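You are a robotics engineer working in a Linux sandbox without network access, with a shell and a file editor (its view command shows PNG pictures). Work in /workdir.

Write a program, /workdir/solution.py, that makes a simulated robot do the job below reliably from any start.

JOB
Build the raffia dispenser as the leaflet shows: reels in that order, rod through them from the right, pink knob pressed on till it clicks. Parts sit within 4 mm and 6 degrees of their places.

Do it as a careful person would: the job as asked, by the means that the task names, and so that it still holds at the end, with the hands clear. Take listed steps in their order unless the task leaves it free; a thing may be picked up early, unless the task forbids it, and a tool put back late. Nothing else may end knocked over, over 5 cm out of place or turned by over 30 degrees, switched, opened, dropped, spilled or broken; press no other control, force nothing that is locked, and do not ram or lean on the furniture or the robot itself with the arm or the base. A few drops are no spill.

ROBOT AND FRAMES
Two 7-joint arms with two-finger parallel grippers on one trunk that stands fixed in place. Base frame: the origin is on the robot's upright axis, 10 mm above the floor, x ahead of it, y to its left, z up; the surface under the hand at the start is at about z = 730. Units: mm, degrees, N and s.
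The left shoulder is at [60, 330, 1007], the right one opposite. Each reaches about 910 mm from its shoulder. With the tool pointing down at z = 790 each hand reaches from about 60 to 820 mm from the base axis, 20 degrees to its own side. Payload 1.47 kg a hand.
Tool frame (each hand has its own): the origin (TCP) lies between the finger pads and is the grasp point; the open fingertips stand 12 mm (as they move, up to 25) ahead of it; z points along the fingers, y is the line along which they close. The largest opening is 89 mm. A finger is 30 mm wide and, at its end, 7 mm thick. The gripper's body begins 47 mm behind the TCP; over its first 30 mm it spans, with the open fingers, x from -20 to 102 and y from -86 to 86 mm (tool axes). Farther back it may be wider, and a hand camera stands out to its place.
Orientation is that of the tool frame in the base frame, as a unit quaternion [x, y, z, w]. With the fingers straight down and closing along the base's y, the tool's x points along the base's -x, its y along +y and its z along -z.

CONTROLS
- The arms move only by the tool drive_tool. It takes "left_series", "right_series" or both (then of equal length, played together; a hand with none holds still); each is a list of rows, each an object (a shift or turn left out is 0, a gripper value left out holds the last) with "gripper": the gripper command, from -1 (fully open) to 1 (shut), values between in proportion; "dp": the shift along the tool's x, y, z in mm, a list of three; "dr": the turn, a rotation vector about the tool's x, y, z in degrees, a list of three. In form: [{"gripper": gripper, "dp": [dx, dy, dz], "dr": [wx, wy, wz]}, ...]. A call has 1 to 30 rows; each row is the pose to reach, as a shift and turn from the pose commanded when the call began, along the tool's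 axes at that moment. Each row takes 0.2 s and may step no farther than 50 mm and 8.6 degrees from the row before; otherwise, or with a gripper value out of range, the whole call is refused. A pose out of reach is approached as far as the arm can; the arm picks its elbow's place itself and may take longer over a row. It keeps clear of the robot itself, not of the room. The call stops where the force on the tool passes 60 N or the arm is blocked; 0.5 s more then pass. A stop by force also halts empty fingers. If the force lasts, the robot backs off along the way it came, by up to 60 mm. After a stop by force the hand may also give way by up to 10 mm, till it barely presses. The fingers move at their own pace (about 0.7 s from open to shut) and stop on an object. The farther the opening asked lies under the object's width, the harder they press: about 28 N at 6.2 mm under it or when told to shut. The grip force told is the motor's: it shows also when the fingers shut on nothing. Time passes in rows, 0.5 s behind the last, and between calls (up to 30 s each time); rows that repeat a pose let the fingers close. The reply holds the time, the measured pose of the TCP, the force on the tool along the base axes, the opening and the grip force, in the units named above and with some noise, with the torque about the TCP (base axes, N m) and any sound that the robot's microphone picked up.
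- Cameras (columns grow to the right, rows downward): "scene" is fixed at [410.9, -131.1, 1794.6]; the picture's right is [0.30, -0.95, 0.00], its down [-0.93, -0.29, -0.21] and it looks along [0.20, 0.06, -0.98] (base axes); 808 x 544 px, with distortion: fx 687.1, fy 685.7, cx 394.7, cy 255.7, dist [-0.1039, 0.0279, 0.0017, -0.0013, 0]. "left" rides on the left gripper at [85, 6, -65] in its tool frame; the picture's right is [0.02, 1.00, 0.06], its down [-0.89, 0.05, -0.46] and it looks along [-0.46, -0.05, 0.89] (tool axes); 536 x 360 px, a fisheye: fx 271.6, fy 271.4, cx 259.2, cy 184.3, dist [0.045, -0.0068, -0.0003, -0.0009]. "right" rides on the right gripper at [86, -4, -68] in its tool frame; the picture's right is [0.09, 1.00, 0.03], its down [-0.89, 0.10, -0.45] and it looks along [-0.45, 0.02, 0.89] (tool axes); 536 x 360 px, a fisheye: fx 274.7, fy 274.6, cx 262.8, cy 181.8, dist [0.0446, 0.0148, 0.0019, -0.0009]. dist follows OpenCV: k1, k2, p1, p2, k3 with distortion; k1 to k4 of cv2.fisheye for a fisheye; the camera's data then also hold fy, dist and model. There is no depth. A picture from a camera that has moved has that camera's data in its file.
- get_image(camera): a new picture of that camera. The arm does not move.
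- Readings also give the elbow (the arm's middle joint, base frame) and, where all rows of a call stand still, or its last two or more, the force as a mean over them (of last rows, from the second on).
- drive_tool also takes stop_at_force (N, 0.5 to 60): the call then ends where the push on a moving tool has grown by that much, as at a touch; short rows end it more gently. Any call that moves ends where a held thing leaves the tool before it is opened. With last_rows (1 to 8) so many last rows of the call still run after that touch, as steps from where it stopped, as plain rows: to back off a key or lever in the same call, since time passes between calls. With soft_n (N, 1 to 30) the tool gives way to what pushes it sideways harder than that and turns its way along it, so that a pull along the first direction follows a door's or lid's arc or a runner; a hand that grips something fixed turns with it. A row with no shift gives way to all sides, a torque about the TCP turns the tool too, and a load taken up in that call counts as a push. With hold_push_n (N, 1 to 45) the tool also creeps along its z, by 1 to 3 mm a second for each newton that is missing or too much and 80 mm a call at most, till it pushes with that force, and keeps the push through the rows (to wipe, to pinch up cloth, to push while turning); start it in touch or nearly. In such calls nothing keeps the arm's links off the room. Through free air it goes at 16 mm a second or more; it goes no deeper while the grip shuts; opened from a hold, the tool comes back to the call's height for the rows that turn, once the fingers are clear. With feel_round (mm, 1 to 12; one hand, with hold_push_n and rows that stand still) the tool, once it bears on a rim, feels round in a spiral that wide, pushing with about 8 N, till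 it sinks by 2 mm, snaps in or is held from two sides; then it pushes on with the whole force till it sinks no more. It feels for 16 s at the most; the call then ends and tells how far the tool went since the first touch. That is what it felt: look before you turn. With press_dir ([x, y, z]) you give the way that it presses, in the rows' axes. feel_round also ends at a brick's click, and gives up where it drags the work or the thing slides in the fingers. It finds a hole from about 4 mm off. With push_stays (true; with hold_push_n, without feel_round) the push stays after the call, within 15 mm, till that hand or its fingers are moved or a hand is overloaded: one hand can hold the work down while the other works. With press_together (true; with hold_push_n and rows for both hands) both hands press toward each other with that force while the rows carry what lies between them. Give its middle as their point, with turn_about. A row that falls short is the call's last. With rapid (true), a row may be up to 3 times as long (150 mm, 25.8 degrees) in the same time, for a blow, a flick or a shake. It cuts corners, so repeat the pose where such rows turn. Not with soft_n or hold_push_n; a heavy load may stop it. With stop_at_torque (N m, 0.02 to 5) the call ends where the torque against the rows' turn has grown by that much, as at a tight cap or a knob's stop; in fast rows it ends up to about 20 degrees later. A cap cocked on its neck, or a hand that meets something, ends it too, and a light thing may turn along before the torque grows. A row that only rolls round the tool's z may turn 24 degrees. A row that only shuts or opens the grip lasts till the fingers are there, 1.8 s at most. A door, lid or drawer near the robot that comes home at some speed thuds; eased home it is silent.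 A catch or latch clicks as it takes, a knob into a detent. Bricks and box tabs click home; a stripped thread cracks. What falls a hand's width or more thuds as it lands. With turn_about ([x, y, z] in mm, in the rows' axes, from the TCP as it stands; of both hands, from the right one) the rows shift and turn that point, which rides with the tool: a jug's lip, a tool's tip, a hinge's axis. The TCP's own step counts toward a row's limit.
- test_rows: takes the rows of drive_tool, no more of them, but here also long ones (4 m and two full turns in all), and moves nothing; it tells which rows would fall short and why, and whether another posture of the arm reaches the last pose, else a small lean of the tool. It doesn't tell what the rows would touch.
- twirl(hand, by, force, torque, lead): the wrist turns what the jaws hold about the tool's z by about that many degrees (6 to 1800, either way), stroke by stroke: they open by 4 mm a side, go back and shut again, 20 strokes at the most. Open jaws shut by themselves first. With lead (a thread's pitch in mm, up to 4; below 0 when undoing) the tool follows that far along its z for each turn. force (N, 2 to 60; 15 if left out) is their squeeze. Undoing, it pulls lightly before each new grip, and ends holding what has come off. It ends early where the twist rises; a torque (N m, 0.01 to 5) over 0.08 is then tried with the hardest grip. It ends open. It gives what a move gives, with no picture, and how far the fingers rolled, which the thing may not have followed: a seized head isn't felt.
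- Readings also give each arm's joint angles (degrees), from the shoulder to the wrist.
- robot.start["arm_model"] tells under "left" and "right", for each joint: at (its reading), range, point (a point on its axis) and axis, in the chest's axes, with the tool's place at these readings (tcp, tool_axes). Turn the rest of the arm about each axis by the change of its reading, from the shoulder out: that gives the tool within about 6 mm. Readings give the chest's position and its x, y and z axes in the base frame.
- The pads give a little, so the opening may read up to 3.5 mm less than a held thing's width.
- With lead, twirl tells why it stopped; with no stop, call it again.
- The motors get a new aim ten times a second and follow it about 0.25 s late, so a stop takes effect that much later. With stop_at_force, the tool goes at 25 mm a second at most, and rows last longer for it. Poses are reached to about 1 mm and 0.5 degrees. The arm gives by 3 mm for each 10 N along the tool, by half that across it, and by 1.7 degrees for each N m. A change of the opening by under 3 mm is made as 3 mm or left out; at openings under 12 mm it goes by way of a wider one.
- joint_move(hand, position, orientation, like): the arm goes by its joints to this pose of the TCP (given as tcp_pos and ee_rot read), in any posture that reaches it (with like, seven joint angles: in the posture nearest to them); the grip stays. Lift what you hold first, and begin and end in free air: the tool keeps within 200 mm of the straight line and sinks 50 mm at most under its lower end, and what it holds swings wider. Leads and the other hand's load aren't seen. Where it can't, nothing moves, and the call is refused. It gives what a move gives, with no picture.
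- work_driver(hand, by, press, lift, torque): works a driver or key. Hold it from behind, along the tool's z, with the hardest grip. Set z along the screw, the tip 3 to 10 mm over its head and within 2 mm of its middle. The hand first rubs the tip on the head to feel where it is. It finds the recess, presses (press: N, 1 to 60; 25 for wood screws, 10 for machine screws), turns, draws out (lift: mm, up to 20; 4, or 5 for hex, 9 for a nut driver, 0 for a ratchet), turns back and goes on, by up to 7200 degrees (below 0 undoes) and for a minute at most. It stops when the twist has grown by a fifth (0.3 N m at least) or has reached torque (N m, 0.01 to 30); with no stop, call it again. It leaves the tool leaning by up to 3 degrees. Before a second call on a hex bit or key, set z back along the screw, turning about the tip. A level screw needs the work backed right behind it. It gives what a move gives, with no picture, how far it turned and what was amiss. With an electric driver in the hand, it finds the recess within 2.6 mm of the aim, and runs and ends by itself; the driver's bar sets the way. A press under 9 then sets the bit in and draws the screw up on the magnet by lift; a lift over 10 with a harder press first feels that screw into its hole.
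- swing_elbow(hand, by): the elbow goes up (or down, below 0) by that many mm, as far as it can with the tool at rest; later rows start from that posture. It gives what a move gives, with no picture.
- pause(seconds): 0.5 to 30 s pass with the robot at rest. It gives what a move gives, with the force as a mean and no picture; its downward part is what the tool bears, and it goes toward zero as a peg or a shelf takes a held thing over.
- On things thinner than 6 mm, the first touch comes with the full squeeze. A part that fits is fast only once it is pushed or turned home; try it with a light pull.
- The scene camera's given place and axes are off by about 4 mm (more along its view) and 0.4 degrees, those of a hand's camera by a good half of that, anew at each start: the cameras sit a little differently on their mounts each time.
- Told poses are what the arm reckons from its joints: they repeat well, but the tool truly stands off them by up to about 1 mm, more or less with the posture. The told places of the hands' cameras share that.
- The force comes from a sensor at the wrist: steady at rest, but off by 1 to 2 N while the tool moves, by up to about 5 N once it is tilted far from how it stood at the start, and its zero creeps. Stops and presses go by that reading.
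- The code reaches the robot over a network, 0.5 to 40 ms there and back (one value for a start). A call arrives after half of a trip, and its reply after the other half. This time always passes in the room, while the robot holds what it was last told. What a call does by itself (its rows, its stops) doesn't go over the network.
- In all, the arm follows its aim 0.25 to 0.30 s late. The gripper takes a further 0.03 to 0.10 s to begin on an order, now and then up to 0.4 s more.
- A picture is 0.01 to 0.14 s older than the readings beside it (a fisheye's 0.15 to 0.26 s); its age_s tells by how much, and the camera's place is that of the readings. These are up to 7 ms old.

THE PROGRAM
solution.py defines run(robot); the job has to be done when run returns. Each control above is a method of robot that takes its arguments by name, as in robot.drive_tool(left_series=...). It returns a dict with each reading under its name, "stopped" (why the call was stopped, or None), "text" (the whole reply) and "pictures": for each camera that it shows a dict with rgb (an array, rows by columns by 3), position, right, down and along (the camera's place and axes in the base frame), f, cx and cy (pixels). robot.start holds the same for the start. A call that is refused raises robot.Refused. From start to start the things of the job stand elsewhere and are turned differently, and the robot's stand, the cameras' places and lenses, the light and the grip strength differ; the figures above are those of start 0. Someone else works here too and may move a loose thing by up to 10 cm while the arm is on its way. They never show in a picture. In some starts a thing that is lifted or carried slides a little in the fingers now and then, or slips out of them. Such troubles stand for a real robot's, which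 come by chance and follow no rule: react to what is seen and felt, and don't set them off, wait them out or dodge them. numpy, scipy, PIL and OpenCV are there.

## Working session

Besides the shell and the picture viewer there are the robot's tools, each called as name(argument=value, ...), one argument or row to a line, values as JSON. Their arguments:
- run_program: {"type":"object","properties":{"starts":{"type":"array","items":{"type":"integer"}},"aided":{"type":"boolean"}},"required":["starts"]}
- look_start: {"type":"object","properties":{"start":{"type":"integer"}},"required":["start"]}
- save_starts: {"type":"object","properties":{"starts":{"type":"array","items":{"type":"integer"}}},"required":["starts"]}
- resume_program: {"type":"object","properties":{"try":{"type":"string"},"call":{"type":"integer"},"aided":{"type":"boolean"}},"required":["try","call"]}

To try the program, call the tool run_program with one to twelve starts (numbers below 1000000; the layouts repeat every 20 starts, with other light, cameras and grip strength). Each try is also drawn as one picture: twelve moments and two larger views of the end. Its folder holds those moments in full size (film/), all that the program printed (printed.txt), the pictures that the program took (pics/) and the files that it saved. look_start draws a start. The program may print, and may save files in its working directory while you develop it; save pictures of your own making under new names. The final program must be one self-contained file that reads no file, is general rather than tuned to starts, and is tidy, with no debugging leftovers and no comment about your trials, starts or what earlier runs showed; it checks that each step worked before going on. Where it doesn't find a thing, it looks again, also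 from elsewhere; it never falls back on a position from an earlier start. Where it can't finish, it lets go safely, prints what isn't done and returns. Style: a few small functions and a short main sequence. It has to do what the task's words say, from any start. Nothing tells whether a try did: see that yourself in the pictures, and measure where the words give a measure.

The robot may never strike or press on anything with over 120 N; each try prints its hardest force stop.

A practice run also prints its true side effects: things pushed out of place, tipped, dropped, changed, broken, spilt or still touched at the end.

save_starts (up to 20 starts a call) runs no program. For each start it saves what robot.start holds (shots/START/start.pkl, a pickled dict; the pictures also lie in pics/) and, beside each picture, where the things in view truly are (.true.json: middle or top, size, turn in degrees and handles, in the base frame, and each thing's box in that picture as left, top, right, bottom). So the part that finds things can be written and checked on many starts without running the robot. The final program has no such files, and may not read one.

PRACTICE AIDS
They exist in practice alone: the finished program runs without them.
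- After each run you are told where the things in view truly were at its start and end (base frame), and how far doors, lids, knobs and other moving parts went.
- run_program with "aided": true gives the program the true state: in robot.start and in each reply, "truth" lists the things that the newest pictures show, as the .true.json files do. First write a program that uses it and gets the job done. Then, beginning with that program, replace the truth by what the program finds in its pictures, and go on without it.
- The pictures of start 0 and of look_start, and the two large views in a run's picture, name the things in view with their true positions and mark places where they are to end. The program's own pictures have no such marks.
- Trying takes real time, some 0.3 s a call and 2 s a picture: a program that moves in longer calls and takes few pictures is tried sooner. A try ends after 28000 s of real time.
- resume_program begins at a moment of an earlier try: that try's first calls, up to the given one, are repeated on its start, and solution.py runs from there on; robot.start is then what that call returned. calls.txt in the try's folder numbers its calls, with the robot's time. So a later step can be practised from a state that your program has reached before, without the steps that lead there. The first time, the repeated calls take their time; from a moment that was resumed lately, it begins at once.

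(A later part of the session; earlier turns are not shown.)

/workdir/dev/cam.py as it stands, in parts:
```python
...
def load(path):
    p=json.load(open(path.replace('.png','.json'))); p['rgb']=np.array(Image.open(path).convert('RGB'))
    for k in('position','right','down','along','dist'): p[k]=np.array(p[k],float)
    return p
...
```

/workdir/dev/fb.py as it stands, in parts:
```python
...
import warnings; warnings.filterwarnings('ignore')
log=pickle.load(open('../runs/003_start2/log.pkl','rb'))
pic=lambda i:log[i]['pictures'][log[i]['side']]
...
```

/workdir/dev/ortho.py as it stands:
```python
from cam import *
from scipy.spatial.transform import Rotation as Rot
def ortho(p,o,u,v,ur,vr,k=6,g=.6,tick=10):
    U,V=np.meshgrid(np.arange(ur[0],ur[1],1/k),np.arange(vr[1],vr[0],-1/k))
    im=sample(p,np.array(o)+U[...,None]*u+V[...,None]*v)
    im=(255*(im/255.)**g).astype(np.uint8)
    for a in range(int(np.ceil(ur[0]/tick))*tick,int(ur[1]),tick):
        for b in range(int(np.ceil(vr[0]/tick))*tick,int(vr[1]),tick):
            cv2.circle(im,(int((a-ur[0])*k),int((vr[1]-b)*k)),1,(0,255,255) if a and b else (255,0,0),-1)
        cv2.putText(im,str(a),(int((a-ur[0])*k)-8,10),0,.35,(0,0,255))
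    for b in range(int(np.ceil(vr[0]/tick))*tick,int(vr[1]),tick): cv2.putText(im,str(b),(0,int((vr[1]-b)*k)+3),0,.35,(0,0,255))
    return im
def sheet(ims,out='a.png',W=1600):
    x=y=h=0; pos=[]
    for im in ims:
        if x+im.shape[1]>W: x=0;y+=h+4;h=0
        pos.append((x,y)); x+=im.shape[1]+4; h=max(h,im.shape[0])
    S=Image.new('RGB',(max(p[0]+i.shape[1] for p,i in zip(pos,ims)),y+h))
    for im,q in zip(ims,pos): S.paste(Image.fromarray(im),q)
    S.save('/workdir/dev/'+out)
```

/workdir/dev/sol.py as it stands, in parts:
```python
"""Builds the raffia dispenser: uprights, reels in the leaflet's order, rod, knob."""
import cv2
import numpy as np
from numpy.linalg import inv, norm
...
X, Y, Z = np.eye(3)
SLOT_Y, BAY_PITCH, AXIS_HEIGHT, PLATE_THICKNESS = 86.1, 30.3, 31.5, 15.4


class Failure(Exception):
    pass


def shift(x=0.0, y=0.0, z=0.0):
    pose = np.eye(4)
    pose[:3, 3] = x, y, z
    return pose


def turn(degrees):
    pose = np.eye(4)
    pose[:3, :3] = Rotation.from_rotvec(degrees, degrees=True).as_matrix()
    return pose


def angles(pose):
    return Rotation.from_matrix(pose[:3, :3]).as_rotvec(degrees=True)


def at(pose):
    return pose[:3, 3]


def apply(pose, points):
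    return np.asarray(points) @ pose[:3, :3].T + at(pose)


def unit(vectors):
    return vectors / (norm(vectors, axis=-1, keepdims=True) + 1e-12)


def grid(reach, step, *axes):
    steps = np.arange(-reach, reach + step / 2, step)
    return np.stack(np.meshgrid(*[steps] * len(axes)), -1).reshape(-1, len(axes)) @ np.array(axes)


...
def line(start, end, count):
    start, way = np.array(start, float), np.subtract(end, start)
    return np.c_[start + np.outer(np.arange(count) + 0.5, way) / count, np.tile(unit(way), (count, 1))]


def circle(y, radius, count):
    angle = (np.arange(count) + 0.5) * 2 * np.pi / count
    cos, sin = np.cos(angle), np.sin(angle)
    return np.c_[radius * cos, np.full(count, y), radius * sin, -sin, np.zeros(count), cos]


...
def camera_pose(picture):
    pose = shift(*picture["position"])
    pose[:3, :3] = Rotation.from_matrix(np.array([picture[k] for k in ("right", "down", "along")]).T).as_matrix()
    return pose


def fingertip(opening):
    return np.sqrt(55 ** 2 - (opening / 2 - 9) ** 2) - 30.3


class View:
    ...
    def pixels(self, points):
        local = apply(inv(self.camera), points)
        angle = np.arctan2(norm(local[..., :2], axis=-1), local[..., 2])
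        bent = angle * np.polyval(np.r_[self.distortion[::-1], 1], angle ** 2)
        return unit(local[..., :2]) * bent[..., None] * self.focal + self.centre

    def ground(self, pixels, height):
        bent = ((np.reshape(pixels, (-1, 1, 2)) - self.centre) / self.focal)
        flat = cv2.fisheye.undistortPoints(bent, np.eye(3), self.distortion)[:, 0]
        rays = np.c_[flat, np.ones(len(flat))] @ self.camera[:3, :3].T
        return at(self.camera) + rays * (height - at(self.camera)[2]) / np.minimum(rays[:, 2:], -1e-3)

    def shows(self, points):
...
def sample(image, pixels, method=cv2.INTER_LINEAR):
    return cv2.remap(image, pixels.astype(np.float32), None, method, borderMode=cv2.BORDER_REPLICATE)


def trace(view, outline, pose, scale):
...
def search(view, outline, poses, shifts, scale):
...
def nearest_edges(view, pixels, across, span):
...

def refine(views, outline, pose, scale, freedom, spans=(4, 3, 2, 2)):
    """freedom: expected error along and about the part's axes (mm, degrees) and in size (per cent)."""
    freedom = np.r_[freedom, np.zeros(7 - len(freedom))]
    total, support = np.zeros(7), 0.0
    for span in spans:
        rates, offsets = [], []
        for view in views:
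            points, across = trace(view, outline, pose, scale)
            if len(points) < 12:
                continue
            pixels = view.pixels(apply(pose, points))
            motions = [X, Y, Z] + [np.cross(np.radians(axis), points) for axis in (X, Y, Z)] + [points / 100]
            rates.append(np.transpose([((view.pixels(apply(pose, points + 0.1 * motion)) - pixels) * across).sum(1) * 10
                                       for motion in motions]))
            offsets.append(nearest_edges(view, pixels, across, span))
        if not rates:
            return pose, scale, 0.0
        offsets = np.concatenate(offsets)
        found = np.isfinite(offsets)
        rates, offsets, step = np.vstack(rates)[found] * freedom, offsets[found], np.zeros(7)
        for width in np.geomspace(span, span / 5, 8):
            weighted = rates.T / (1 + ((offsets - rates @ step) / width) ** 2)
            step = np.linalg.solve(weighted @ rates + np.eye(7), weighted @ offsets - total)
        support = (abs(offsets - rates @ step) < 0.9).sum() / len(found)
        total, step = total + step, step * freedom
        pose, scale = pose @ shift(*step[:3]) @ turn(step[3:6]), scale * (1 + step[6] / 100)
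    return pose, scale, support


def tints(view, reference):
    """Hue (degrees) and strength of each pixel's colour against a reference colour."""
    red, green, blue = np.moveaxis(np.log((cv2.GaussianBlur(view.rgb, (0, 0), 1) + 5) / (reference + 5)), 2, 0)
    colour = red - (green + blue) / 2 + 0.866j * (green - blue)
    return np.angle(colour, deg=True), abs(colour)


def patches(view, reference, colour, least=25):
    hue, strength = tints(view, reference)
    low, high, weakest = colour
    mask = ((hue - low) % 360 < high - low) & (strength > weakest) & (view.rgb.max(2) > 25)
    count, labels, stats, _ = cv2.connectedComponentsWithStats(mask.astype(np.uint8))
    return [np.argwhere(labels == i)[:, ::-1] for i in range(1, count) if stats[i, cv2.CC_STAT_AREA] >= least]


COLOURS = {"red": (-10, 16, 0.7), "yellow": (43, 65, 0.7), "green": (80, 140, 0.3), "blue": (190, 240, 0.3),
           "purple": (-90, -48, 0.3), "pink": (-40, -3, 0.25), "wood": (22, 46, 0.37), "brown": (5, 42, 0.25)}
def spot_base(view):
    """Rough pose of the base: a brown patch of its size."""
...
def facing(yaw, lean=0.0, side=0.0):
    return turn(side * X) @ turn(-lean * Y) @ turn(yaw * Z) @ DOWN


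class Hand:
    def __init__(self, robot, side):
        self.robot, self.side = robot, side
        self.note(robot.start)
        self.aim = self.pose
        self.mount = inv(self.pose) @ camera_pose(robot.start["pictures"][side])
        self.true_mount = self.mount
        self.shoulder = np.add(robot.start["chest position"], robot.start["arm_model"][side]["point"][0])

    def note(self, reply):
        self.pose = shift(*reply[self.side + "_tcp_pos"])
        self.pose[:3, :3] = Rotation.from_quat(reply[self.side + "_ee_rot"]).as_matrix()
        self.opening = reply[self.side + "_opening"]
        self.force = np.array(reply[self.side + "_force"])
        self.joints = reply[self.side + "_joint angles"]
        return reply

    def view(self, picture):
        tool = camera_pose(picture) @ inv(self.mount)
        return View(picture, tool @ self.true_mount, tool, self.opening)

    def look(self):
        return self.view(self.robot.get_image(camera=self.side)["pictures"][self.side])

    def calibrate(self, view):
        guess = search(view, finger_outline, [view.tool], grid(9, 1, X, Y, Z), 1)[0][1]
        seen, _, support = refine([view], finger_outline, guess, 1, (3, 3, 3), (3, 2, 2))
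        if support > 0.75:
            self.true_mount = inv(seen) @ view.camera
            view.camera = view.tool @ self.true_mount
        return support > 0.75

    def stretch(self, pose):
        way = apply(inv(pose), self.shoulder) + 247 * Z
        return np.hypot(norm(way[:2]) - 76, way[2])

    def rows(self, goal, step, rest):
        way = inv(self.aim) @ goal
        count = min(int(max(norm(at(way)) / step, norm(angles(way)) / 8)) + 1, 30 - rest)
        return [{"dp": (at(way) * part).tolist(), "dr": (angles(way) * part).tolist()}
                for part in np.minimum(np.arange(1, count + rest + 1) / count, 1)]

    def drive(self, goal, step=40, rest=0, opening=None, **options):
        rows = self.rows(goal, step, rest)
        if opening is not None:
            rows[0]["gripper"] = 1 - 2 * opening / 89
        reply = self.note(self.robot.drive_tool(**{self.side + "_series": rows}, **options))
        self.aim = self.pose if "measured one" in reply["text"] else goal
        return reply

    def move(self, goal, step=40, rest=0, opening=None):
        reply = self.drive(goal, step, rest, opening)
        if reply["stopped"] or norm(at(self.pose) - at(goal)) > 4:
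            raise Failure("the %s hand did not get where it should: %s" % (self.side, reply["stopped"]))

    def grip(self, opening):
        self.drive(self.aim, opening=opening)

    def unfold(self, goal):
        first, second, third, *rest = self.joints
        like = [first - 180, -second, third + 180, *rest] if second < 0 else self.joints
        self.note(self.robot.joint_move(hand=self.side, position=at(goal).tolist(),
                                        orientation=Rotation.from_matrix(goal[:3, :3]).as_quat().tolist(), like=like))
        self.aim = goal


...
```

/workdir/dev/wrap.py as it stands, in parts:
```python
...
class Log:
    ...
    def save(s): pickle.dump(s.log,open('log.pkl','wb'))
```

View /workdir/dev/a.png

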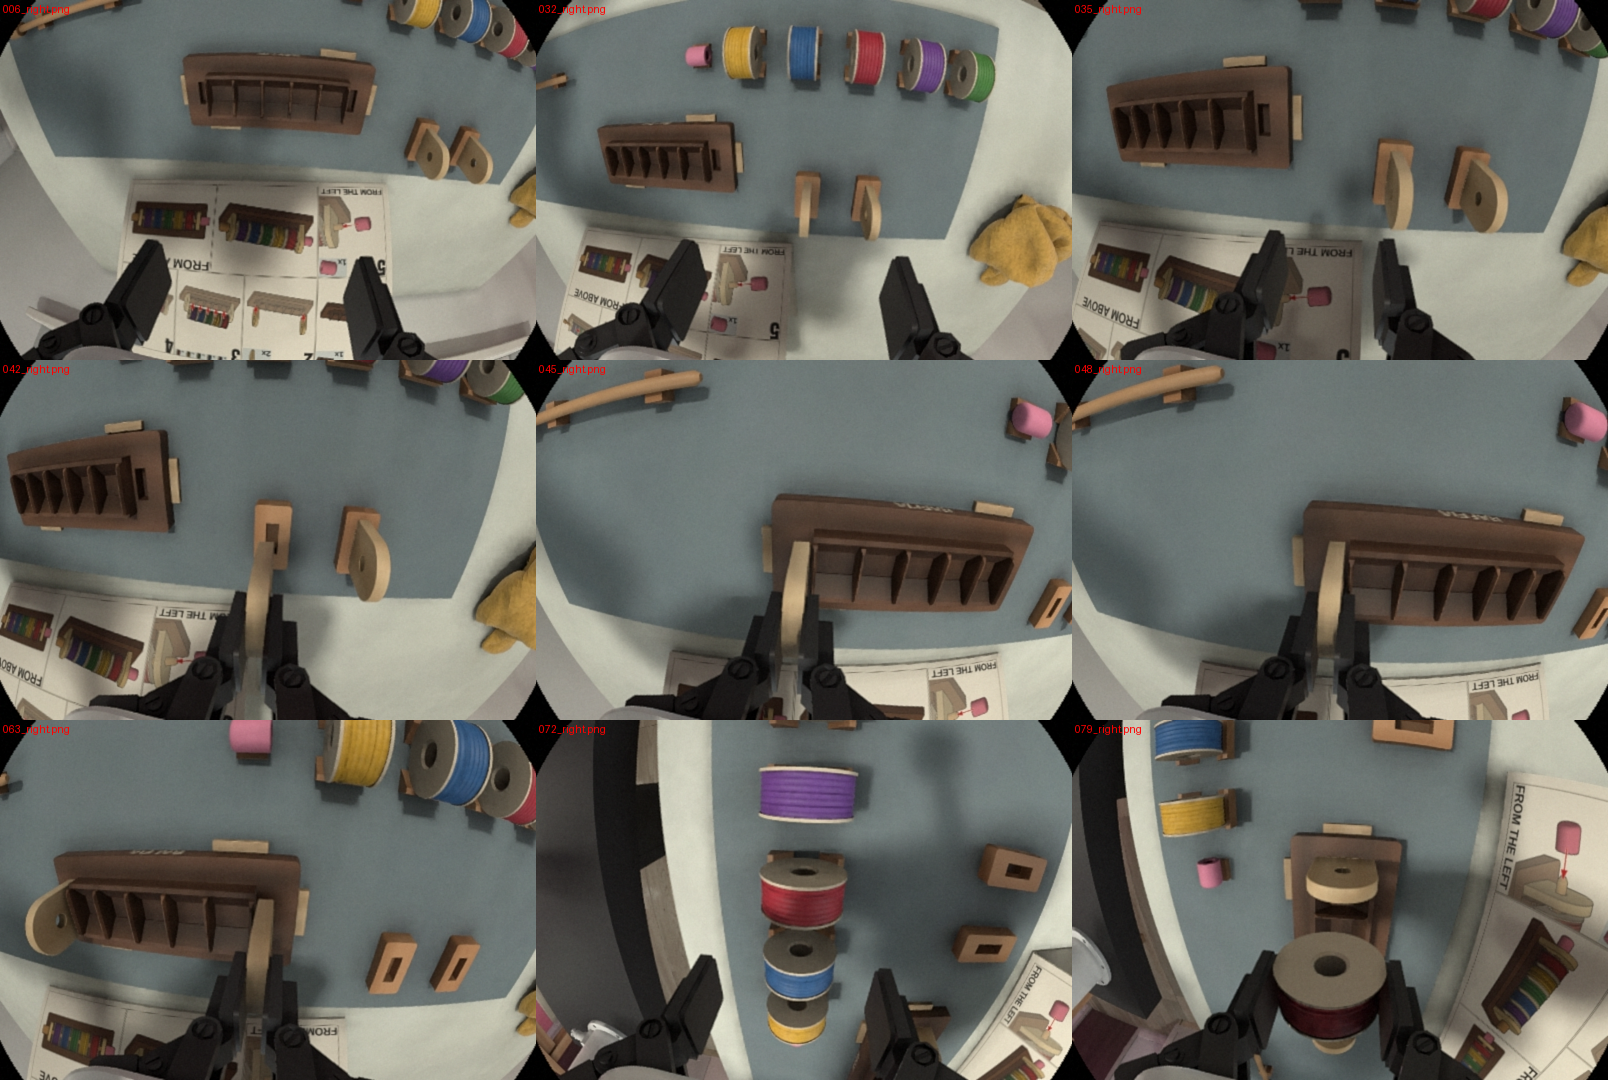

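```bash
cd /workdir/dev; cat > rl.py <<'E'
from sol import *; import pickle,types,glob,sys; from ortho import sheet
np.set_printoptions(precision=2,suppress=True,linewidth=200)
class Run:
    def __init__(s,n):
        s.dir=glob.glob('/workdir/runs/%03d_*'%n)[0]; s.log=[l for l in pickle.load(open(s.dir+'/log.pkl','rb')) if not isinstance(l[2],str)]; st=s.log[0][2]; s.h={}
        for side in('left','right'):
            h=s.h[side]=Hand(types.SimpleNamespace(start=st),side); h.calibrate(h.view(st['pictures'][side]))
    def view(s,i,side=None):
        side=side or s.log[i][1].get('camera','right'); h=s.h[side]
        for l in s.log[:i+1]:
            if side+'_tcp_pos' in l[2]: h.note(l[2])
        return h.view(s.log[i][2]['pictures'][side])
    def pics(s): return [i for i,l in enumerate(s.log) if l[0]=='get_image']
def show(v,outline,pose,scale,k=3,pad=25,g=.7,txt=''):
    pts,ac=trace(v,outline,pose,scale); uv=v.pixels(apply(pose,pts)); h,w=v.rgb.shape[:2]
    if len(pts)<2: return v.rgb.astype(np.uint8)
    x0,y0=np.clip(uv.min(0)-pad,0,[w-20,h-20]).astype(int); x1,y1=np.clip(uv.max(0)+pad,20,[w,h]).astype(int)
    im=cv2.resize((255*(v.rgb[y0:y1,x0:x1]/255.)**g).astype(np.uint8),None,fx=k,fy=k,interpolation=cv2.INTER_CUBIC)
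    d=nearest_edges(v,uv,ac,2)
    for u,e in zip(uv,d): cv2.circle(im,tuple(np.round(((u-[x0,y0]+.5)*k-.5)*16).astype(int)),16,(0,255,0) if abs(e)<.7 else (255,0,0),-1,cv2.LINE_AA,4)
    cv2.putText(im,txt,(3,14),0,.5,(255,255,0))
    return im
E
python3 - <<'E'
from rl import *
r=Run(4); s=.9655
v=r.view(66); g=shift(0,-1.5,13.5)@facing(-90); p0=v.tool@inv(g)
sc,p=search(v,reel_outline,[p0@turn(a*X) for a in range(-20,21,4)],grid(10,1,p0[:3,1],p0[:3,2]),s)[0]
p,_,sup=refine([v],reel_outline,p,s,(1,3,3,5,0,0)); print(sc,at(inv(p0)@p),angles(inv(p0)@p),sup)
ims=[show(v,reel_outline,p,s),show(v,reel_outline,p0,s)]
from PIL import Image
ims.append(np.array(Image.open(r.dir+'/film.png').convert('RGB'))[600:])
import ortho
log=pickle.load(open('../runs/003_start2/log.pkl','rb'))
sheet(ims)
# single view poses at true scale
B=shift(505.2,-175.8,761.8)@turn(6.55*Z)
for i in [0]+r.pics()[:11]:
    v=r.view(i); p,_,sup=refine([v],bare_base_outline,B,s,(3,3,3,0,0,1)); p2,_,sup2=refine([v],bare_base_outline,B,s,(3,3,3,2,2,2)); print(i,at(inv(B)@p),angles(inv(B)@p)[2].round(2),round(sup,2),at(inv(B)@p2),angles(inv(B)@p2))
E
```

```text
0.7922538657556802 [ 0.2  -0.98 -5.39] [ 1.31 -0.   -0.  ] 0.691358024691358
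0 [-0.97  0.13 -1.25] 0.05 0.78 [-1.02  0.05 -1.13] [0.13 0.36 0.11]
4 [-0.78 -0.17 -1.27] 0.17 0.86 [-0.86 -0.27 -1.13] [0.16 0.36 0.22]
6 [ 0.04  0.38 -0.07] 0.01 0.91 [-0.05  0.27  0.02] [0.1  0.4  0.04]
9 [-0.41  0.06 -0.83] 0.13 0.92 [-0.53 -0.14 -0.59] [0.24 0.31 0.22]
11 [-0.4  -0.05 -0.67] 0.15 0.93 [-0.53 -0.19 -0.46] [0.17 0.37 0.21]
14 [ 0.52 -0.88 -1.39] 0.02 0.93 [ 0.38 -1.01 -1.18] [0.17 0.37 0.08]
16 [-0.23 -0.01 -0.76] 0.16 0.91 [-0.35 -0.12 -0.59] [0.13 0.34 0.21]
19 [-1.3  -0.14 -1.2 ] -0.0 0.91 [-1.45 -0.32 -0.94] [0.21 0.4  0.07]
22 [-0.58 -0.13 -0.84] 0.11 0.93 [-0.73 -0.3  -0.62] [0.19 0.36 0.18]
25 [-0.35 -0.03 -0.62] 0.08 0.93 [-0.47 -0.19 -0.43] [0.18 0.25 0.16]
27 [-0.52 -1.17 -1.61] 0.05 0.81 [-1.    2.97 -0.51] [-1.44  0.63 -0.6 ]
29 [-0.66 -1.44 -1.19] -0.03 0.87 [-0.77 -1.21 -0.74] [0.12 0.58 0.01]
```

View /workdir/dev/a.png

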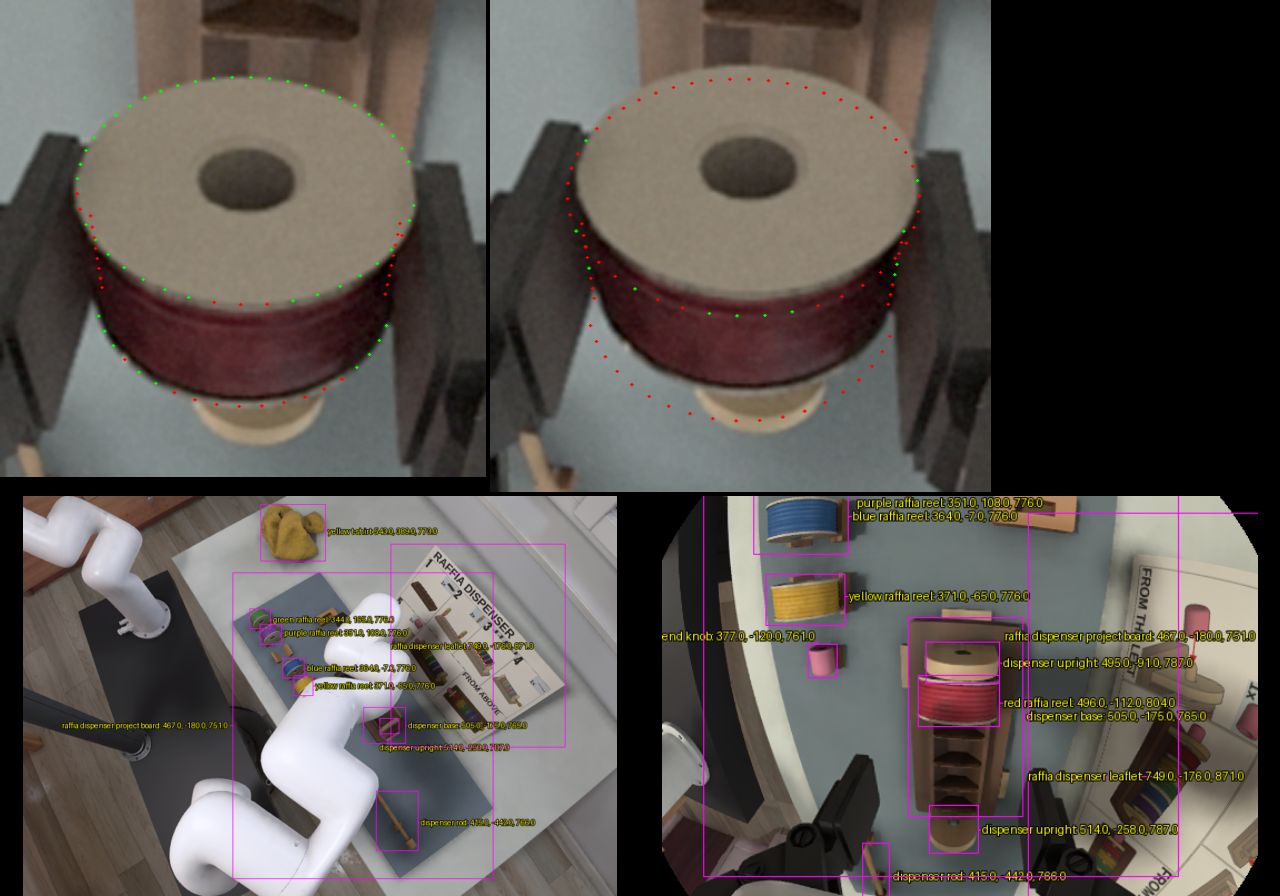

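```bash
cd /workdir/dev; python3 - <<'E'
from rl import *
log=pickle.load(open('../runs/003_start2/log.pkl','rb')); r=Run(4); h=r.h['right']; s=.9655
B=shift(505.2,-175.8,761.8)@turn(6.55*Z); ims=[]
for i,yr in ((1,(-50,50)),(3,(5,105)),(4,(-105,-5)),(9,(-80,20))):
    v=h.view(log[i]['pictures']['right']); p,_,sup=refine([v],bare_base_outline,B,s,(3,3,3,1,1,1)); print(at(inv(B)@p),angles(inv(B)@p),sup)
    k=15; U,V=np.meshgrid(np.arange(*yr,1/k),np.arange(-28,-8,1/k))
    im=sample(v.rgb,v.pixels(apply(p,np.stack([V,U,0*U+21],-1)*s)),cv2.INTER_CUBIC); im=(255*(im.clip(0,150)/150)**.8).astype(np.uint8)
    for a in range(yr[0],yr[1],5): cv2.line(im,((a-yr[0])*k,0),((a-yr[0])*k,60),(0,255,255)); cv2.putText(im,str(a),((a-yr[0])*k+2,12),0,.4,(0,0,255))
    ims.append(im)
sheet(ims)
E
cd ..; cat > solution.py <<'E'
import sys,time; sys.path.insert(0,'/workdir/dev')
from sol import *
from wrap import Log
def run(robot):
    R=Hand(robot,'right'); G=shift(500,-150,900)@facing(0)
    for d in ((0,40,0),(0,-40,0),(40,0,0)):
        R.move(shift(*d)@G); R.move(G); out=[at(R.pose)-at(G)]
        for k in range(3):
            time.sleep(.3); out.append(at(R.look().tool)-at(G))
        print('sleep',*out); out=[]
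        for k in range(6):
            R.note(robot.pause(seconds=.5)); out.append(at(R.pose)-at(G))
        print('pause',*out); out=[]
        for k in range(6):
            R.move(G); out.append(at(R.pose)-at(G))
        print('still',*out); out=[]
        for k in range(8):
            H=shift(0,0,-3*k)@G; R.move(H); out.append(at(R.pose)-at(H))
        print('steps',*out)
E
```

```text
[-0.19 -0.22 -0.05] [0.01 0.31 0.11] 0.79375
[-0.27  0.   -0.49] [0.15 0.28 0.14] 0.898936170212766
[-0.78  0.66 -0.6 ] [0.03 0.24 0.19] 0.9
[-0.07  0.52 -0.71] [-0.08 -0.07 -0.05] 0.9682539682539683
```

View /workdir/dev/a.png

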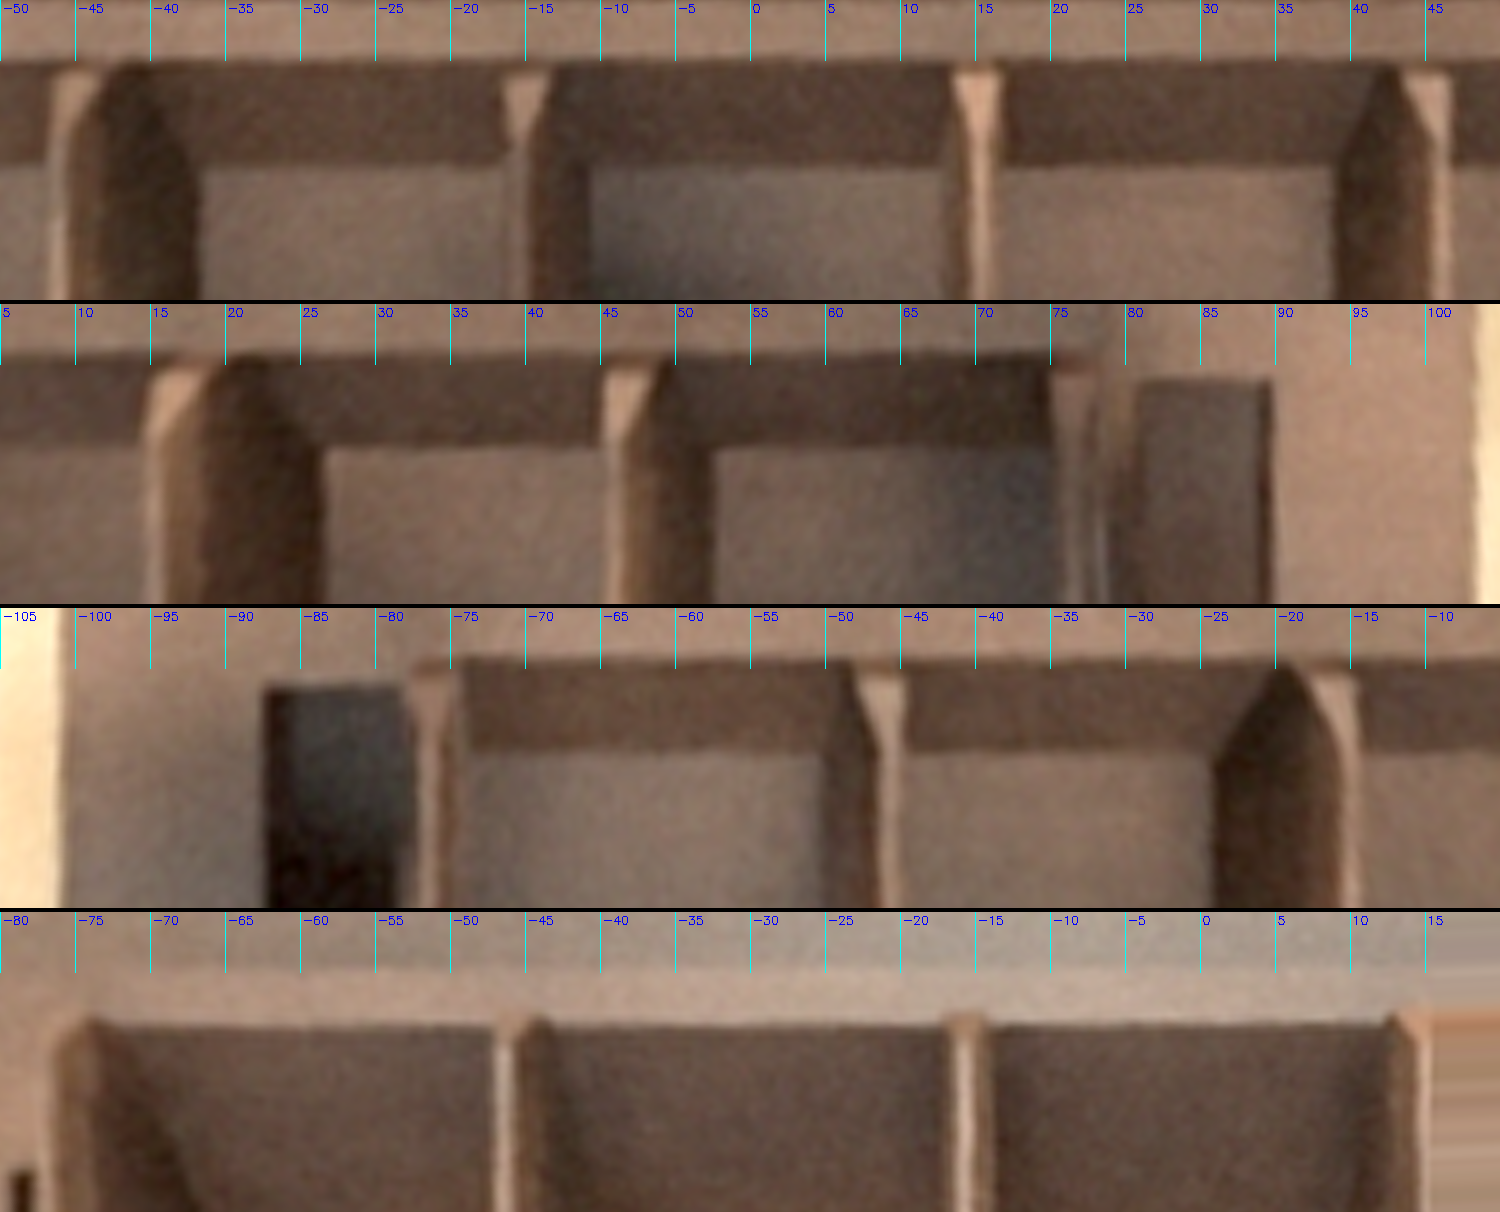

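run_program(
  starts=[2],
  aided=true,
)

```text
start 2: the program ran to its end; ended at 60 s after 75 calls; force stops 0; side effects: none; picture: runs/005_start2/film.png
truly, at the start (base frame, mm): dispenser upright middle [526.0, 21.0, 787.0], turned -173.0 degrees; dispenser upright middle [518.0, 93.0, 787.0], turned -173.0 degrees; red raffia reel middle [357.0, 50.0, 776.0], turned -54.0 degrees; yellow raffia reel middle [371.0, -65.0, 776.0], turned -55.0 degrees; green raffia reel middle [344.0, 165.0, 776.0], turned -53.0 degrees; blue raffia reel middle [364.0, -7.0, 776.0], turned -54.0 degrees; purple raffia reel middle [351.0, 108.0, 776.0], turned -53.0 degrees; dispenser rod middle [414.0, -442.0, 766.0], turned -38.0 degrees; end knob middle [377.0, -120.0, 761.0], turned -85.0 degrees; dispenser base middle [505.0, -176.0, 765.0], turned -83.0 degrees; raffia dispenser project board middle [467.0, -180.0, 751.0], turned -83.0 degrees; raffia dispenser leaflet middle [749.0, -176.0, 871.0], turned -80.0 degrees; yellow t-shirt middle [543.0, 389.0, 773.0], its own corners (two of the hem, then the upper outer ends) [[486.0, 357.0, 739.0], [531.0, 410.0, 739.0], [649.0, 390.0, 739.0], [572.0, 353.0, 739.0]], the middle of its top edge [561.0, 369.0, 815.0], 17% lying open
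truly, at the end (base frame, mm): dispenser upright middle [526.0, 21.0, 787.0], turned -173.0 degrees; dispenser upright middle [518.0, 93.0, 787.0], turned -173.0 degrees; red raffia reel middle [357.0, 50.0, 776.0], turned -54.0 degrees; yellow raffia reel middle [371.0, -65.0, 776.0], turned -55.0 degrees; green raffia reel middle [344.0, 165.0, 776.0], turned -53.0 degrees; blue raffia reel middle [364.0, -7.0, 776.0], turned -54.0 degrees; purple raffia reel middle [351.0, 108.0, 776.0], turned -53.0 degrees; dispenser rod middle [414.0, -442.0, 766.0], turned -38.0 degrees; end knob middle [377.0, -120.0, 761.0], turned -85.0 degrees; dispenser base middle [505.0, -176.0, 765.0], turned -83.0 degrees; raffia dispenser project board middle [467.0, -180.0, 751.0], turned -83.0 degrees; raffia dispenser leaflet middle [749.0, -176.0, 871.0], turned -80.0 degrees; yellow t-shirt middle [543.0, 389.0, 773.0], its own corners (two of the hem, then the upper outer ends) [[486.0, 357.0, 739.0], [531.0, 410.0, 739.0], [649.0, 390.0, 739.0], [572.0, 353.0, 739.0]], the middle of its top edge [561.0, 369.0, 815.0], 17% lying open
sleep [-0.6 -0.1  0.1] [-0.69 -0.96  0.01] [-0.6  -0.89  0.1 ] [-0.5 -0.9  0.1]
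pause [-0.6 -0.6 -0.1] [-0.6 -0.6 -0.1] [-0.6 -0.6 -0.1] [-0.6 -0.6 -0.1] [-0.6 -0.6 -0.1] [-0.6 -0.6 -0.1]
still [-0.6 -0.6 -0.1] [-0.6 -0.6 -0.1] [-0.6 -0.6 -0.1] [-0.6 -0.6 -0.1] [-0.6 -0.6 -0.1] [-0.6 -0.6 -0.1]
steps [-0.6 -0.6 -0.1] [-0.5 -0.6  0.1] [-0.2 -0.7 -0.4] [ 0.1 -0.5 -0.5] [-0.2 -0.2  0.3] [ 0.1 -0.4 -0.3] [-0.2 -0.5  0. ] [-0.2 -0.1  0. ]
sleep [-0.1  0.3  0.1] [-0.2 -0.5 -0. ] [-0.3  -0.48 -0.11] [-0.31 -0.48 -0.11]
pause [-0.1 -0.2 -0.1] [-0.1 -0.2 -0.1] [-0.1 -0.2 -0.1] [-0.1 -0.2 -0.1] [-0.1 -0.2 -0.1] [-0.1 -0.2 -0.1]
still [-0.1 -0.2 -0.1] [-0.1 -0.2 -0.1] [-0.1 -0.2 -0.1] [-0.1 -0.2 -0.1] [-0.1 -0.2 -0.1] [-0.1 -0.2 -0.1]
steps [-0.1 -0.2 -0.1] [-0.3 -0.4  0.1] [-0.1  0.  -0.3] [0.2 0.1 0.1] [-0.2 -0.2  0. ] [-0.4  0.  -0.3] [-0.4 -0.1 -0.4] [-0.3 -0.2  0.2]
sleep [-0.3 -0.7 -0.1] [-0.19 -0.7  -0.08] [-0.12 -0.59 -0.23] [-0.12 -0.58 -0.23]
pause [ 0.  -0.5  0. ] [ 0.  -0.5  0. ] [ 0.  -0.5  0. ] [ 0.  -0.5  0. ] [ 0.  -0.5  0. ] [ 0.  -0.5  0. ]
still [ 0.  -0.5  0. ] [ 0.  -0.5  0. ] [ 0.  -0.5  0. ] [ 0.  -0.5  0. ] [ 0.  -0.5  0. ] [ 0.  -0.5  0. ]
steps [ 0.  -0.5  0. ] [ 0.2 -0.5  0. ] [ 0.2 -0.3 -0.2] [ 0.4  0.1 -0.5] [ 0.2 -0.2  0.4] [ 0.  -0.2 -0.2] [ 0.1 -0.3 -0.4] [ 0.1 -0.2  0.4]
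```

```bash
cd /workdir/dev
python3 - <<'E'
s=open('sol.py').read()
s=s.replace("86.1, 30.3, 31.5","86.1, 30.6, 31.5")
s=s.replace('''class Failure(Exception):
    pass
''','''class Failure(Exception):
    pass


Fit = namedtuple("Fit", "pose scale support")
''').replace("import cv2\n","from collections import namedtuple\n\nimport cv2\n")
a=s.index("def refine("); b=s.index("def tints(")
s=s[:a]+'''def edge_rates(view, pose, points, across):
    """How fast each edge point crosses the picture as the part shifts, turns, grows or the camera swivels."""
    tool = inv(pose) @ view.tool
    motions = [X, Y, Z] + [np.cross(np.radians(axis), points) for axis in (X, Y, Z)] + [points / 100]
    motions += [np.cross(points - at(tool), np.radians(axis)) for axis in tool[:3, :3].T]
    pixels = view.pixels(apply(pose, points))
    return np.transpose([((view.pixels(apply(pose, points + motion / 10)) - pixels) * across).sum(1) * 10
                         for motion in motions])


def refine(views, outline, pose, scale, freedom, spans=(4, 3, 2, 2)):
    """freedom: expected error along and about the part's axes (mm, degrees), in size (per cent), in camera aim."""
    freedom = np.r_[freedom, np.zeros(10 - len(freedom))]
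    total, support = np.zeros(10), 0.0
    for span in spans:
        rates, offsets = [], []
        for view in views:
            points, across = trace(view, outline, pose, scale)
            if len(points) >= 12:
                rates.append(edge_rates(view, pose, points, across))
                offsets.append(nearest_edges(view, view.pixels(apply(pose, points)), across, span))
        if not rates:
            return Fit(pose, scale, 0.0)
        offsets = np.concatenate(offsets)
        found = np.isfinite(offsets)
        rates, offsets, step = np.vstack(rates)[found] * freedom, offsets[found], np.zeros(10)
        for width in np.geomspace(span, span / 5, 8):
            weighted = rates.T / (1 + ((offsets - rates @ step) / width) ** 2)
            step = np.linalg.solve(weighted @ rates + np.eye(10), weighted @ offsets - total)
        support = (abs(offsets - rates @ step) < 0.9).sum() / len(found)
        total, step = total + step, step * freedom
        pose, scale = pose @ shift(*step[:3]) @ turn(step[3:6]), scale * (1 + step[6] / 100)
        for view in views:
            view.camera = view.tool @ turn(step[7:]) @ inv(view.tool) @ view.camera
    return Fit(pose, scale, support)


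def match(view, outline, poses, shifts, scale, freedom):
    fits = [refine([view], outline, pose, scale, freedom) for _, pose in search(view, outline, poses, shifts, scale)[:3]]
    return max(fits, key=lambda fit: fit.support, default=Fit(poses[0], scale, 0.0))


'''+s[b:]
s=s[:s.index("class Hand:")]+'''class Hand:
    def __init__(self, robot, side):
        self.robot, self.side = robot, side
        self.outward = 1 if side == "left" else -1
        self.note(robot.start)
        self.aim = self.pose
        self.mount = self.told_mount = inv(self.pose) @ camera_pose(robot.start["pictures"][side])
        self.shoulder = np.add(robot.start["chest position"], robot.start["arm_model"][side]["point"][0])

    def note(self, reply):
        self.pose = shift(*reply[self.side + "_tcp_pos"])
        self.pose[:3, :3] = Rotation.from_quat(reply[self.side + "_ee_rot"]).as_matrix()
        self.opening = reply[self.side + "_opening"]
        self.force = np.array(reply[self.side + "_force"])
        self.joints = reply[self.side + "_joint angles"]
        return reply

    def view(self, picture):
        tool = camera_pose(picture) @ inv(self.told_mount)
        tool[:3, 3] = at(self.pose)
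        return View(picture, tool @ self.mount, tool, self.opening)

    def look(self):
        self.note(self.robot.pause(seconds=1))
        return self.view(self.robot.get_image(camera=self.side)["pictures"][self.side])

    def look_from(self, goal, opening=None):
        self.move(goal, opening=opening)
        return self.look()

    def calibrate(self, view):
        fit = match(view, finger_outline, [view.tool], grid(10, 1, X, Y, Z), 1, (3, 3, 3))
        if fit.support > 0.75:
            self.mount = inv(fit.pose) @ view.camera
            view.camera = view.tool @ self.mount
        return fit.support > 0.75

    def stretch(self, pose):
        way = apply(inv(pose), self.shoulder) + 247 * Z
        return np.hypot(norm(way[:2]) - 76, way[2])

    def heading(self, pose):
        """The tool's yaw, counted within the turn that the wrist can make at that place."""
        way = at(pose) - self.shoulder
        middle = np.degrees(np.arctan2(way[1], way[0])) + 150 * self.outward
        yaw = np.degrees(np.arctan2(-pose[1, 0] - pose[0, 1], pose[1, 1] - pose[0, 0]))
        return (yaw - middle + 180) % 360 - 180 + middle

    def rows(self, goal, step):
        way = inv(self.aim) @ goal
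        count = min(int(max(norm(at(way)) / step, norm(angles(way)) / 8)) + 1, 30)
        return [{"dp": (at(way) * part).tolist(), "dr": (angles(way) * part).tolist()}
                for part in np.arange(1, count + 1) / count]

    def drive(self, goal, step=40, opening=None, **options):
        rows = self.rows(goal, step)
        if opening is not None:
            rows[0]["gripper"] = 1 - 2 * opening / 89
        reply = self.note(self.robot.drive_tool(**{self.side + "_series": rows}, **options))
        self.aim = self.pose if "commanded pose" in reply["text"] else goal
        if "left the tool" in (reply["stopped"] or ""):
            raise Failure("the part slipped out of the fingers")
        return reply

    def move(self, goal, step=40, opening=None):
        swing = self.heading(goal) - self.heading(self.aim)
        if abs(swing) > 140:
            self.drive(shift(*(at(self.aim) + at(goal)) / 2) @ turn(swing / 2 * Z) @ turn(angles(self.aim)), step, opening)
        reply = self.drive(goal, step, opening)
        miss = inv(goal) @ self.pose
        if reply["stopped"] or norm(at(miss)) > 4 or norm(angles(miss)) > 2:
            self.aim = self.pose
            raise Failure("the %s hand did not get where it should" % self.side)
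        self.aim = goal @ shift(*at(miss) / 3) @ turn(angles(miss) / 3)

    def grip(self, opening):
        self.drive(self.aim, opening=opening)

    def unfold(self, goal):
        first, second, third, *rest = self.joints
        like = [first - 180, -second, third + 180, *rest] if second < 0 else self.joints
        self.note(self.robot.joint_move(hand=self.side, position=at(goal).tolist(),
                                        orientation=Rotation.from_matrix(goal[:3, :3]).as_quat().tolist(), like=like))
        self.aim = goal

    def rise(self, height, step=40):
        if at(self.aim)[2] < height:
            self.move(shift(z=height - at(self.aim)[2]) @ self.aim, step)

    def feel(self, goal, force, step=3):
        """Goes toward the goal till something resists; gives the distance left."""
        way = unit(at(goal) - at(self.aim))
        self.drive(shift(*3 * way) @ goal, step, stop_at_force=force)
        return (at(goal) - at(self.pose)) @ way


# ---- the job

Part = namedtuple("Part", "name colour outline length width heights")
UPRIGHT = Part("upright", "wood", upright_outline, 70, 10, (32,))
ROD = Part("rod", "wood", rod_outline, 221, 22, (4.7,))
KNOB = Part("knob", "pink", knob_outline, 26, 22, (-0.8,))
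REEL = Part("reel", None, reel_outline, 52, 54, (14.3,))
STATIONS = [(-30, 170, 0), (-70, -230, -20), (-30, 0, 0), (-120, 250, 0), (-120, -100, -10)]


class Site:
    """The base's pose and the kit's size."""

    def __init__(self, hand, views, sightings):
        rays = [(at(pose) - at(view.camera)) / scale for view, (pose, scale, _) in zip(views, sightings)]
        system = np.vstack([np.c_[np.eye(3), -ray] for ray in rays])
        *middle, self.scale = np.linalg.lstsq(system, np.concatenate([at(view.camera) for view in views]), rcond=None)[0]
        pose, _, self.board = sightings[-1]
        self.pose = shift(*middle) @ turn(angles(pose))
        views = views + [hand.look_from(self.place(30, y, 95) @ facing(0)) for y in (-85, 85)]
        self.pose, self.scale, support = refine(views, bare_base_outline, self.pose, self.scale,
                                                (5, 5, 5, 0, 0, 2, 3, 0.3, 0.3, 0.3), (7, 5, 3, 2, 2))
        hand.mount = inv(views[0].tool) @ views[0].camera
        print("site", at(self.pose), angles(self.pose), self.scale, support)

    def place(self, x, y, z):
        return self.pose @ shift(*np.multiply((x, y, z), self.scale))

    def height(self, z):
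        return at(self.pose)[2] + z * self.scale

    def local(self, points):
        return apply(inv(self.pose), points) / self.scale

    def board_colour(self, view):
        points = apply(self.place(-40, 0, -PLATE_THICKNESS), grid(130, 5, X, 2.9 * Y))
        return np.median(sample(view.rgb, view.pixels(points[view.shows(points)])[None])[0], 0)

    def follow(self, view, outline=base_outline):
        fit = match(view, outline, [self.pose], grid(8, 1, X, Y), self.scale, (2, 2, 0, 0, 0, 0.2))
        print("follow", at(inv(self.pose) @ fit.pose), angles(inv(self.pose) @ fit.pose), fit.support)
        if fit.support > 0.45:
            self.pose = fit.pose


def spot(view, site, part):
    fits = []
    for patch in patches(view, site.board_colour(view), COLOURS[part.colour]):
        (x, y), sides, _ = cv2.minAreaRect(view.ground(patch, site.height(part.heights[0]))[:, :2].astype(np.float32))
        ahead, left, _ = site.local((x, y, 0))
        if not 0.55 < max(sides) / part.length < 1.7 or ahead > 125 or abs(ahead) < 55 and abs(left) < 125:
            continue
        poses = [shift(x, y, site.height(z)) @ turn(angles(site.pose) + yaw * Z) for z in part.heights for yaw in (0, 180)]
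        fits.append(match(view, part.outline, poses, grid(24, 1.5, X, Y), site.scale, (3, 3, 0.5, 0, 0, 3)))
        print("  spot", part.name, site.local(at(fits[-1].pose)), round(fits[-1].support, 2), np.round(sides))
    return [fit.pose for fit in sorted(fits, key=lambda fit: -fit.support) if fit.support > 0.4]


def squared(site, part, pose):
    flipped = part.name in ("upright", "reel") and pose[:3, 1] @ site.pose[:3, 1] < 0
    return pose @ turn(180 * Z) if flipped else pose


def grips(site, part):
    """Poses of the tool in the part's frame, the most upright first."""
    s = site.scale
    if part.name == "upright":
        return [shift(z=19 * s) @ facing(0, lean) @ shift(z=-15) for lean in range(0, 33, 4)]
    if part.name == "reel":
        return [shift(y=-1.5) @ facing(-90, tilt / 2, tilt) @ shift(z=-13.5) for tilt in range(0, 22, 3)]
    if part.name == "rod":
        return [shift(y=-87.2 * s - 17) @ facing(-90, lean) @ shift(z=-17) for lean in range(0, 21, 4)]
    return [shift(y=12 * s - 17) @ facing(-90, 0, tilt) @ shift(z=-20) for tilt in range(0, 31, 5)]


def choose_grip(hand, site, part, poses):
    def strain(grip):
        return max(625, *[hand.stretch(shift(z=60) @ pose @ grip) for pose in poses])
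    return min(grips(site, part), key=strain)


def find(hand, site, part, target):
    for x, y, yaw in STATIONS:
        hand.rise(site.height(130))
        view = hand.look_from(site.place(x, y, 190) @ facing(yaw), 89)
        for pose in spot(view, site, part)[:2]:
            pose = squared(site, part, pose)
            grip = choose_grip(hand, site, part, [pose, target])
            aside = {"upright": (0, -45, 60), "reel": (0, -25, 65), "rod": (0, 95, 100), "knob": (0, -10, 70)}[part.name]
            close = hand.look_from(pose @ shift(*aside) @ grip, part.width + 24)
            fit = match(close, part.outline, [pose], grid(12, 1, X, Y), site.scale, (3, 3, 1, 0, 0, 3))
            print("close", part.name, site.local(at(fit.pose)), angles(inv(site.pose) @ fit.pose), round(fit.support, 2))
            if fit.support > 0.45:
                return fit.pose, grip
    raise Failure("the %s is nowhere to be seen" % part.name)


def held_pose(hand, site, part, grip, view):
    """The tool's pose in the part's frame, as the picture shows it."""
    pads = view.tool @ shift(z=fingertip(hand.opening) - 9)
    poses = [pads @ turn(tilt * Y) @ inv(pads) @ view.tool @ inv(grip) for tilt in range(-15, 16, 3)]
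    freedom = (3, 0.3, 3, 0.3, 3, 0.3) if part.name == "upright" else (0.5, 3, 3, 3, 0, 0.5)
    fit = match(view, part.outline, poses, grid(6, 1, view.tool[:3, 0], view.tool[:3, 2]), site.scale, freedom)
    plain = refine([view], part.outline, view.tool @ inv(grip), site.scale, freedom)
    for f in fit, plain:
        d = grip @ inv(view.tool) @ f.pose
        print("held", part.name, at(d), angles(d), round(f.support, 2))
    if plain.support > fit.support - 0.05:
        fit = plain
    return inv(fit.pose) @ view.tool


def pick(hand, site, part, target):
    pose, grip = find(hand, site, part, target)
    hand.move(shift(z=45) @ pose @ grip)
    hand.move(shift(z=10) @ pose @ grip, 15)
    hand.drive(pose @ grip, 4, stop_at_force=8)
    hand.grip(0)
    if abs(hand.opening - part.width * site.scale) > 3.5:
        raise Failure("the fingers missed the " + part.name)
    hand.rise(at(hand.aim)[2] + 18, 6)
    held_pose(hand, site, part, grip, hand.look())
    return grip


def set_upright(hand, site, side):
    target = site.place(0, side * SLOT_Y, AXIS_HEIGHT)
    grip = pick(hand, site, UPRIGHT, target)
    hand.rise(at(target @ grip)[2] + 48, 20)
    hand.move(shift(z=48) @ target @ grip, 25)
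    view = hand.look_from(shift(z=24) @ target @ grip)
    site.follow(view)
    held_pose(hand, site, UPRIGHT, grip, view)
    goal = site.place(0, side * SLOT_Y, AXIS_HEIGHT) @ grip
    hand.move(shift(z=17) @ goal, 5)
    print("left to go", hand.feel(goal, 12))
    hand.grip(30)
    hand.rise(site.height(125))


def set_reel(hand, site, colour, bay):
    part = REEL._replace(colour=colour)
    target = site.place(0, (2 - bay) * BAY_PITCH, AXIS_HEIGHT)
    grip = pick(hand, site, part, target)
    hand.rise(at(target @ grip)[2] + 66, 20)
    hand.move(shift(z=66) @ target @ grip, 25)
    view = hand.look()
    site.follow(view)
    grip = held_pose(hand, site, part, grip, view)
    goal = site.place(0, (2 - bay) * BAY_PITCH, AXIS_HEIGHT) @ grip
    hand.move(shift(z=60) @ goal, 5)
    print("left to go", hand.feel(goal, 7, 4))
    hand.grip(66)
    hand.rise(site.height(125))


def thread_rod(hand, site):
    target = site.place(0, 87.2 - SLOT_Y - 5, AXIS_HEIGHT)
    before = target @ shift(y=-215 * site.scale)
    grip = pick(hand, site, ROD, before)
    hand.rise(at(target @ grip)[2] + 5, 10)
    hand.move(shift(z=5) @ before @ grip, 20)
    view = hand.look()
    held_pose(hand, site, ROD, grip, view)
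    hand.move(target @ shift(y=-203 * site.scale) @ grip, 5)
    for y in -170, -85, 0:
        left = hand.feel(target @ shift(y=y * site.scale) @ grip, 7, 4)
        print("left to go", left)
        if left > 3:
            raise Failure("rod stuck")
    hand.grip(45)
    hand.rise(site.height(125))


def survey(robot):
    right, left = Hand(robot, "right"), Hand(robot, "left")
    first = right.view(robot.start["pictures"]["right"])
    right.calibrate(first)
    left.calibrate(left.view(robot.start["pictures"]["left"]))
    rough = spot_base(first)[0]
    left.unfold(shift(320, at(rough)[1] + 600, 1060) @ facing(30))
    right.unfold(rough @ shift(0, 0, 230) @ facing(0, 15))
    views = [right.look(), right.look_from(rough @ shift(10, 0, 110) @ facing(0))]
    return right, left, Site(right, views, [spot_base(view) for view in views])


def run(robot):
    right, left, site = survey(robot)
    for side in -1, 1:
        set_upright(right, site, side)
    for bay, colour in enumerate(["red", "yellow", "green", "blue", "purple"]):
        set_reel(right, site, colour, bay)
    thread_rod(right, site)
    return right, left, site
'''
open('sol.py','w').write(s)
E
cd ..; cat > solution.py <<'E'
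import sys,pickle; sys.path.insert(0,'/workdir/dev')
import sol
from sol import *
from wrap import Log
def run(robot):
    robot=Log(robot)
    try:
        R,L,site=sol.run(robot)
        R.look_from(site.place(10,0,120)@facing(0),89)
        R.look_from(site.place(10,130,110)@facing(0))
        R.look_from(site.place(10,-130,110)@facing(0))
        pickle.dump((R.mount,R.told_mount,L.mount,L.told_mount,site),open('state.pkl','wb'))
    finally: robot.save()
E
```

```text
(no output)
```

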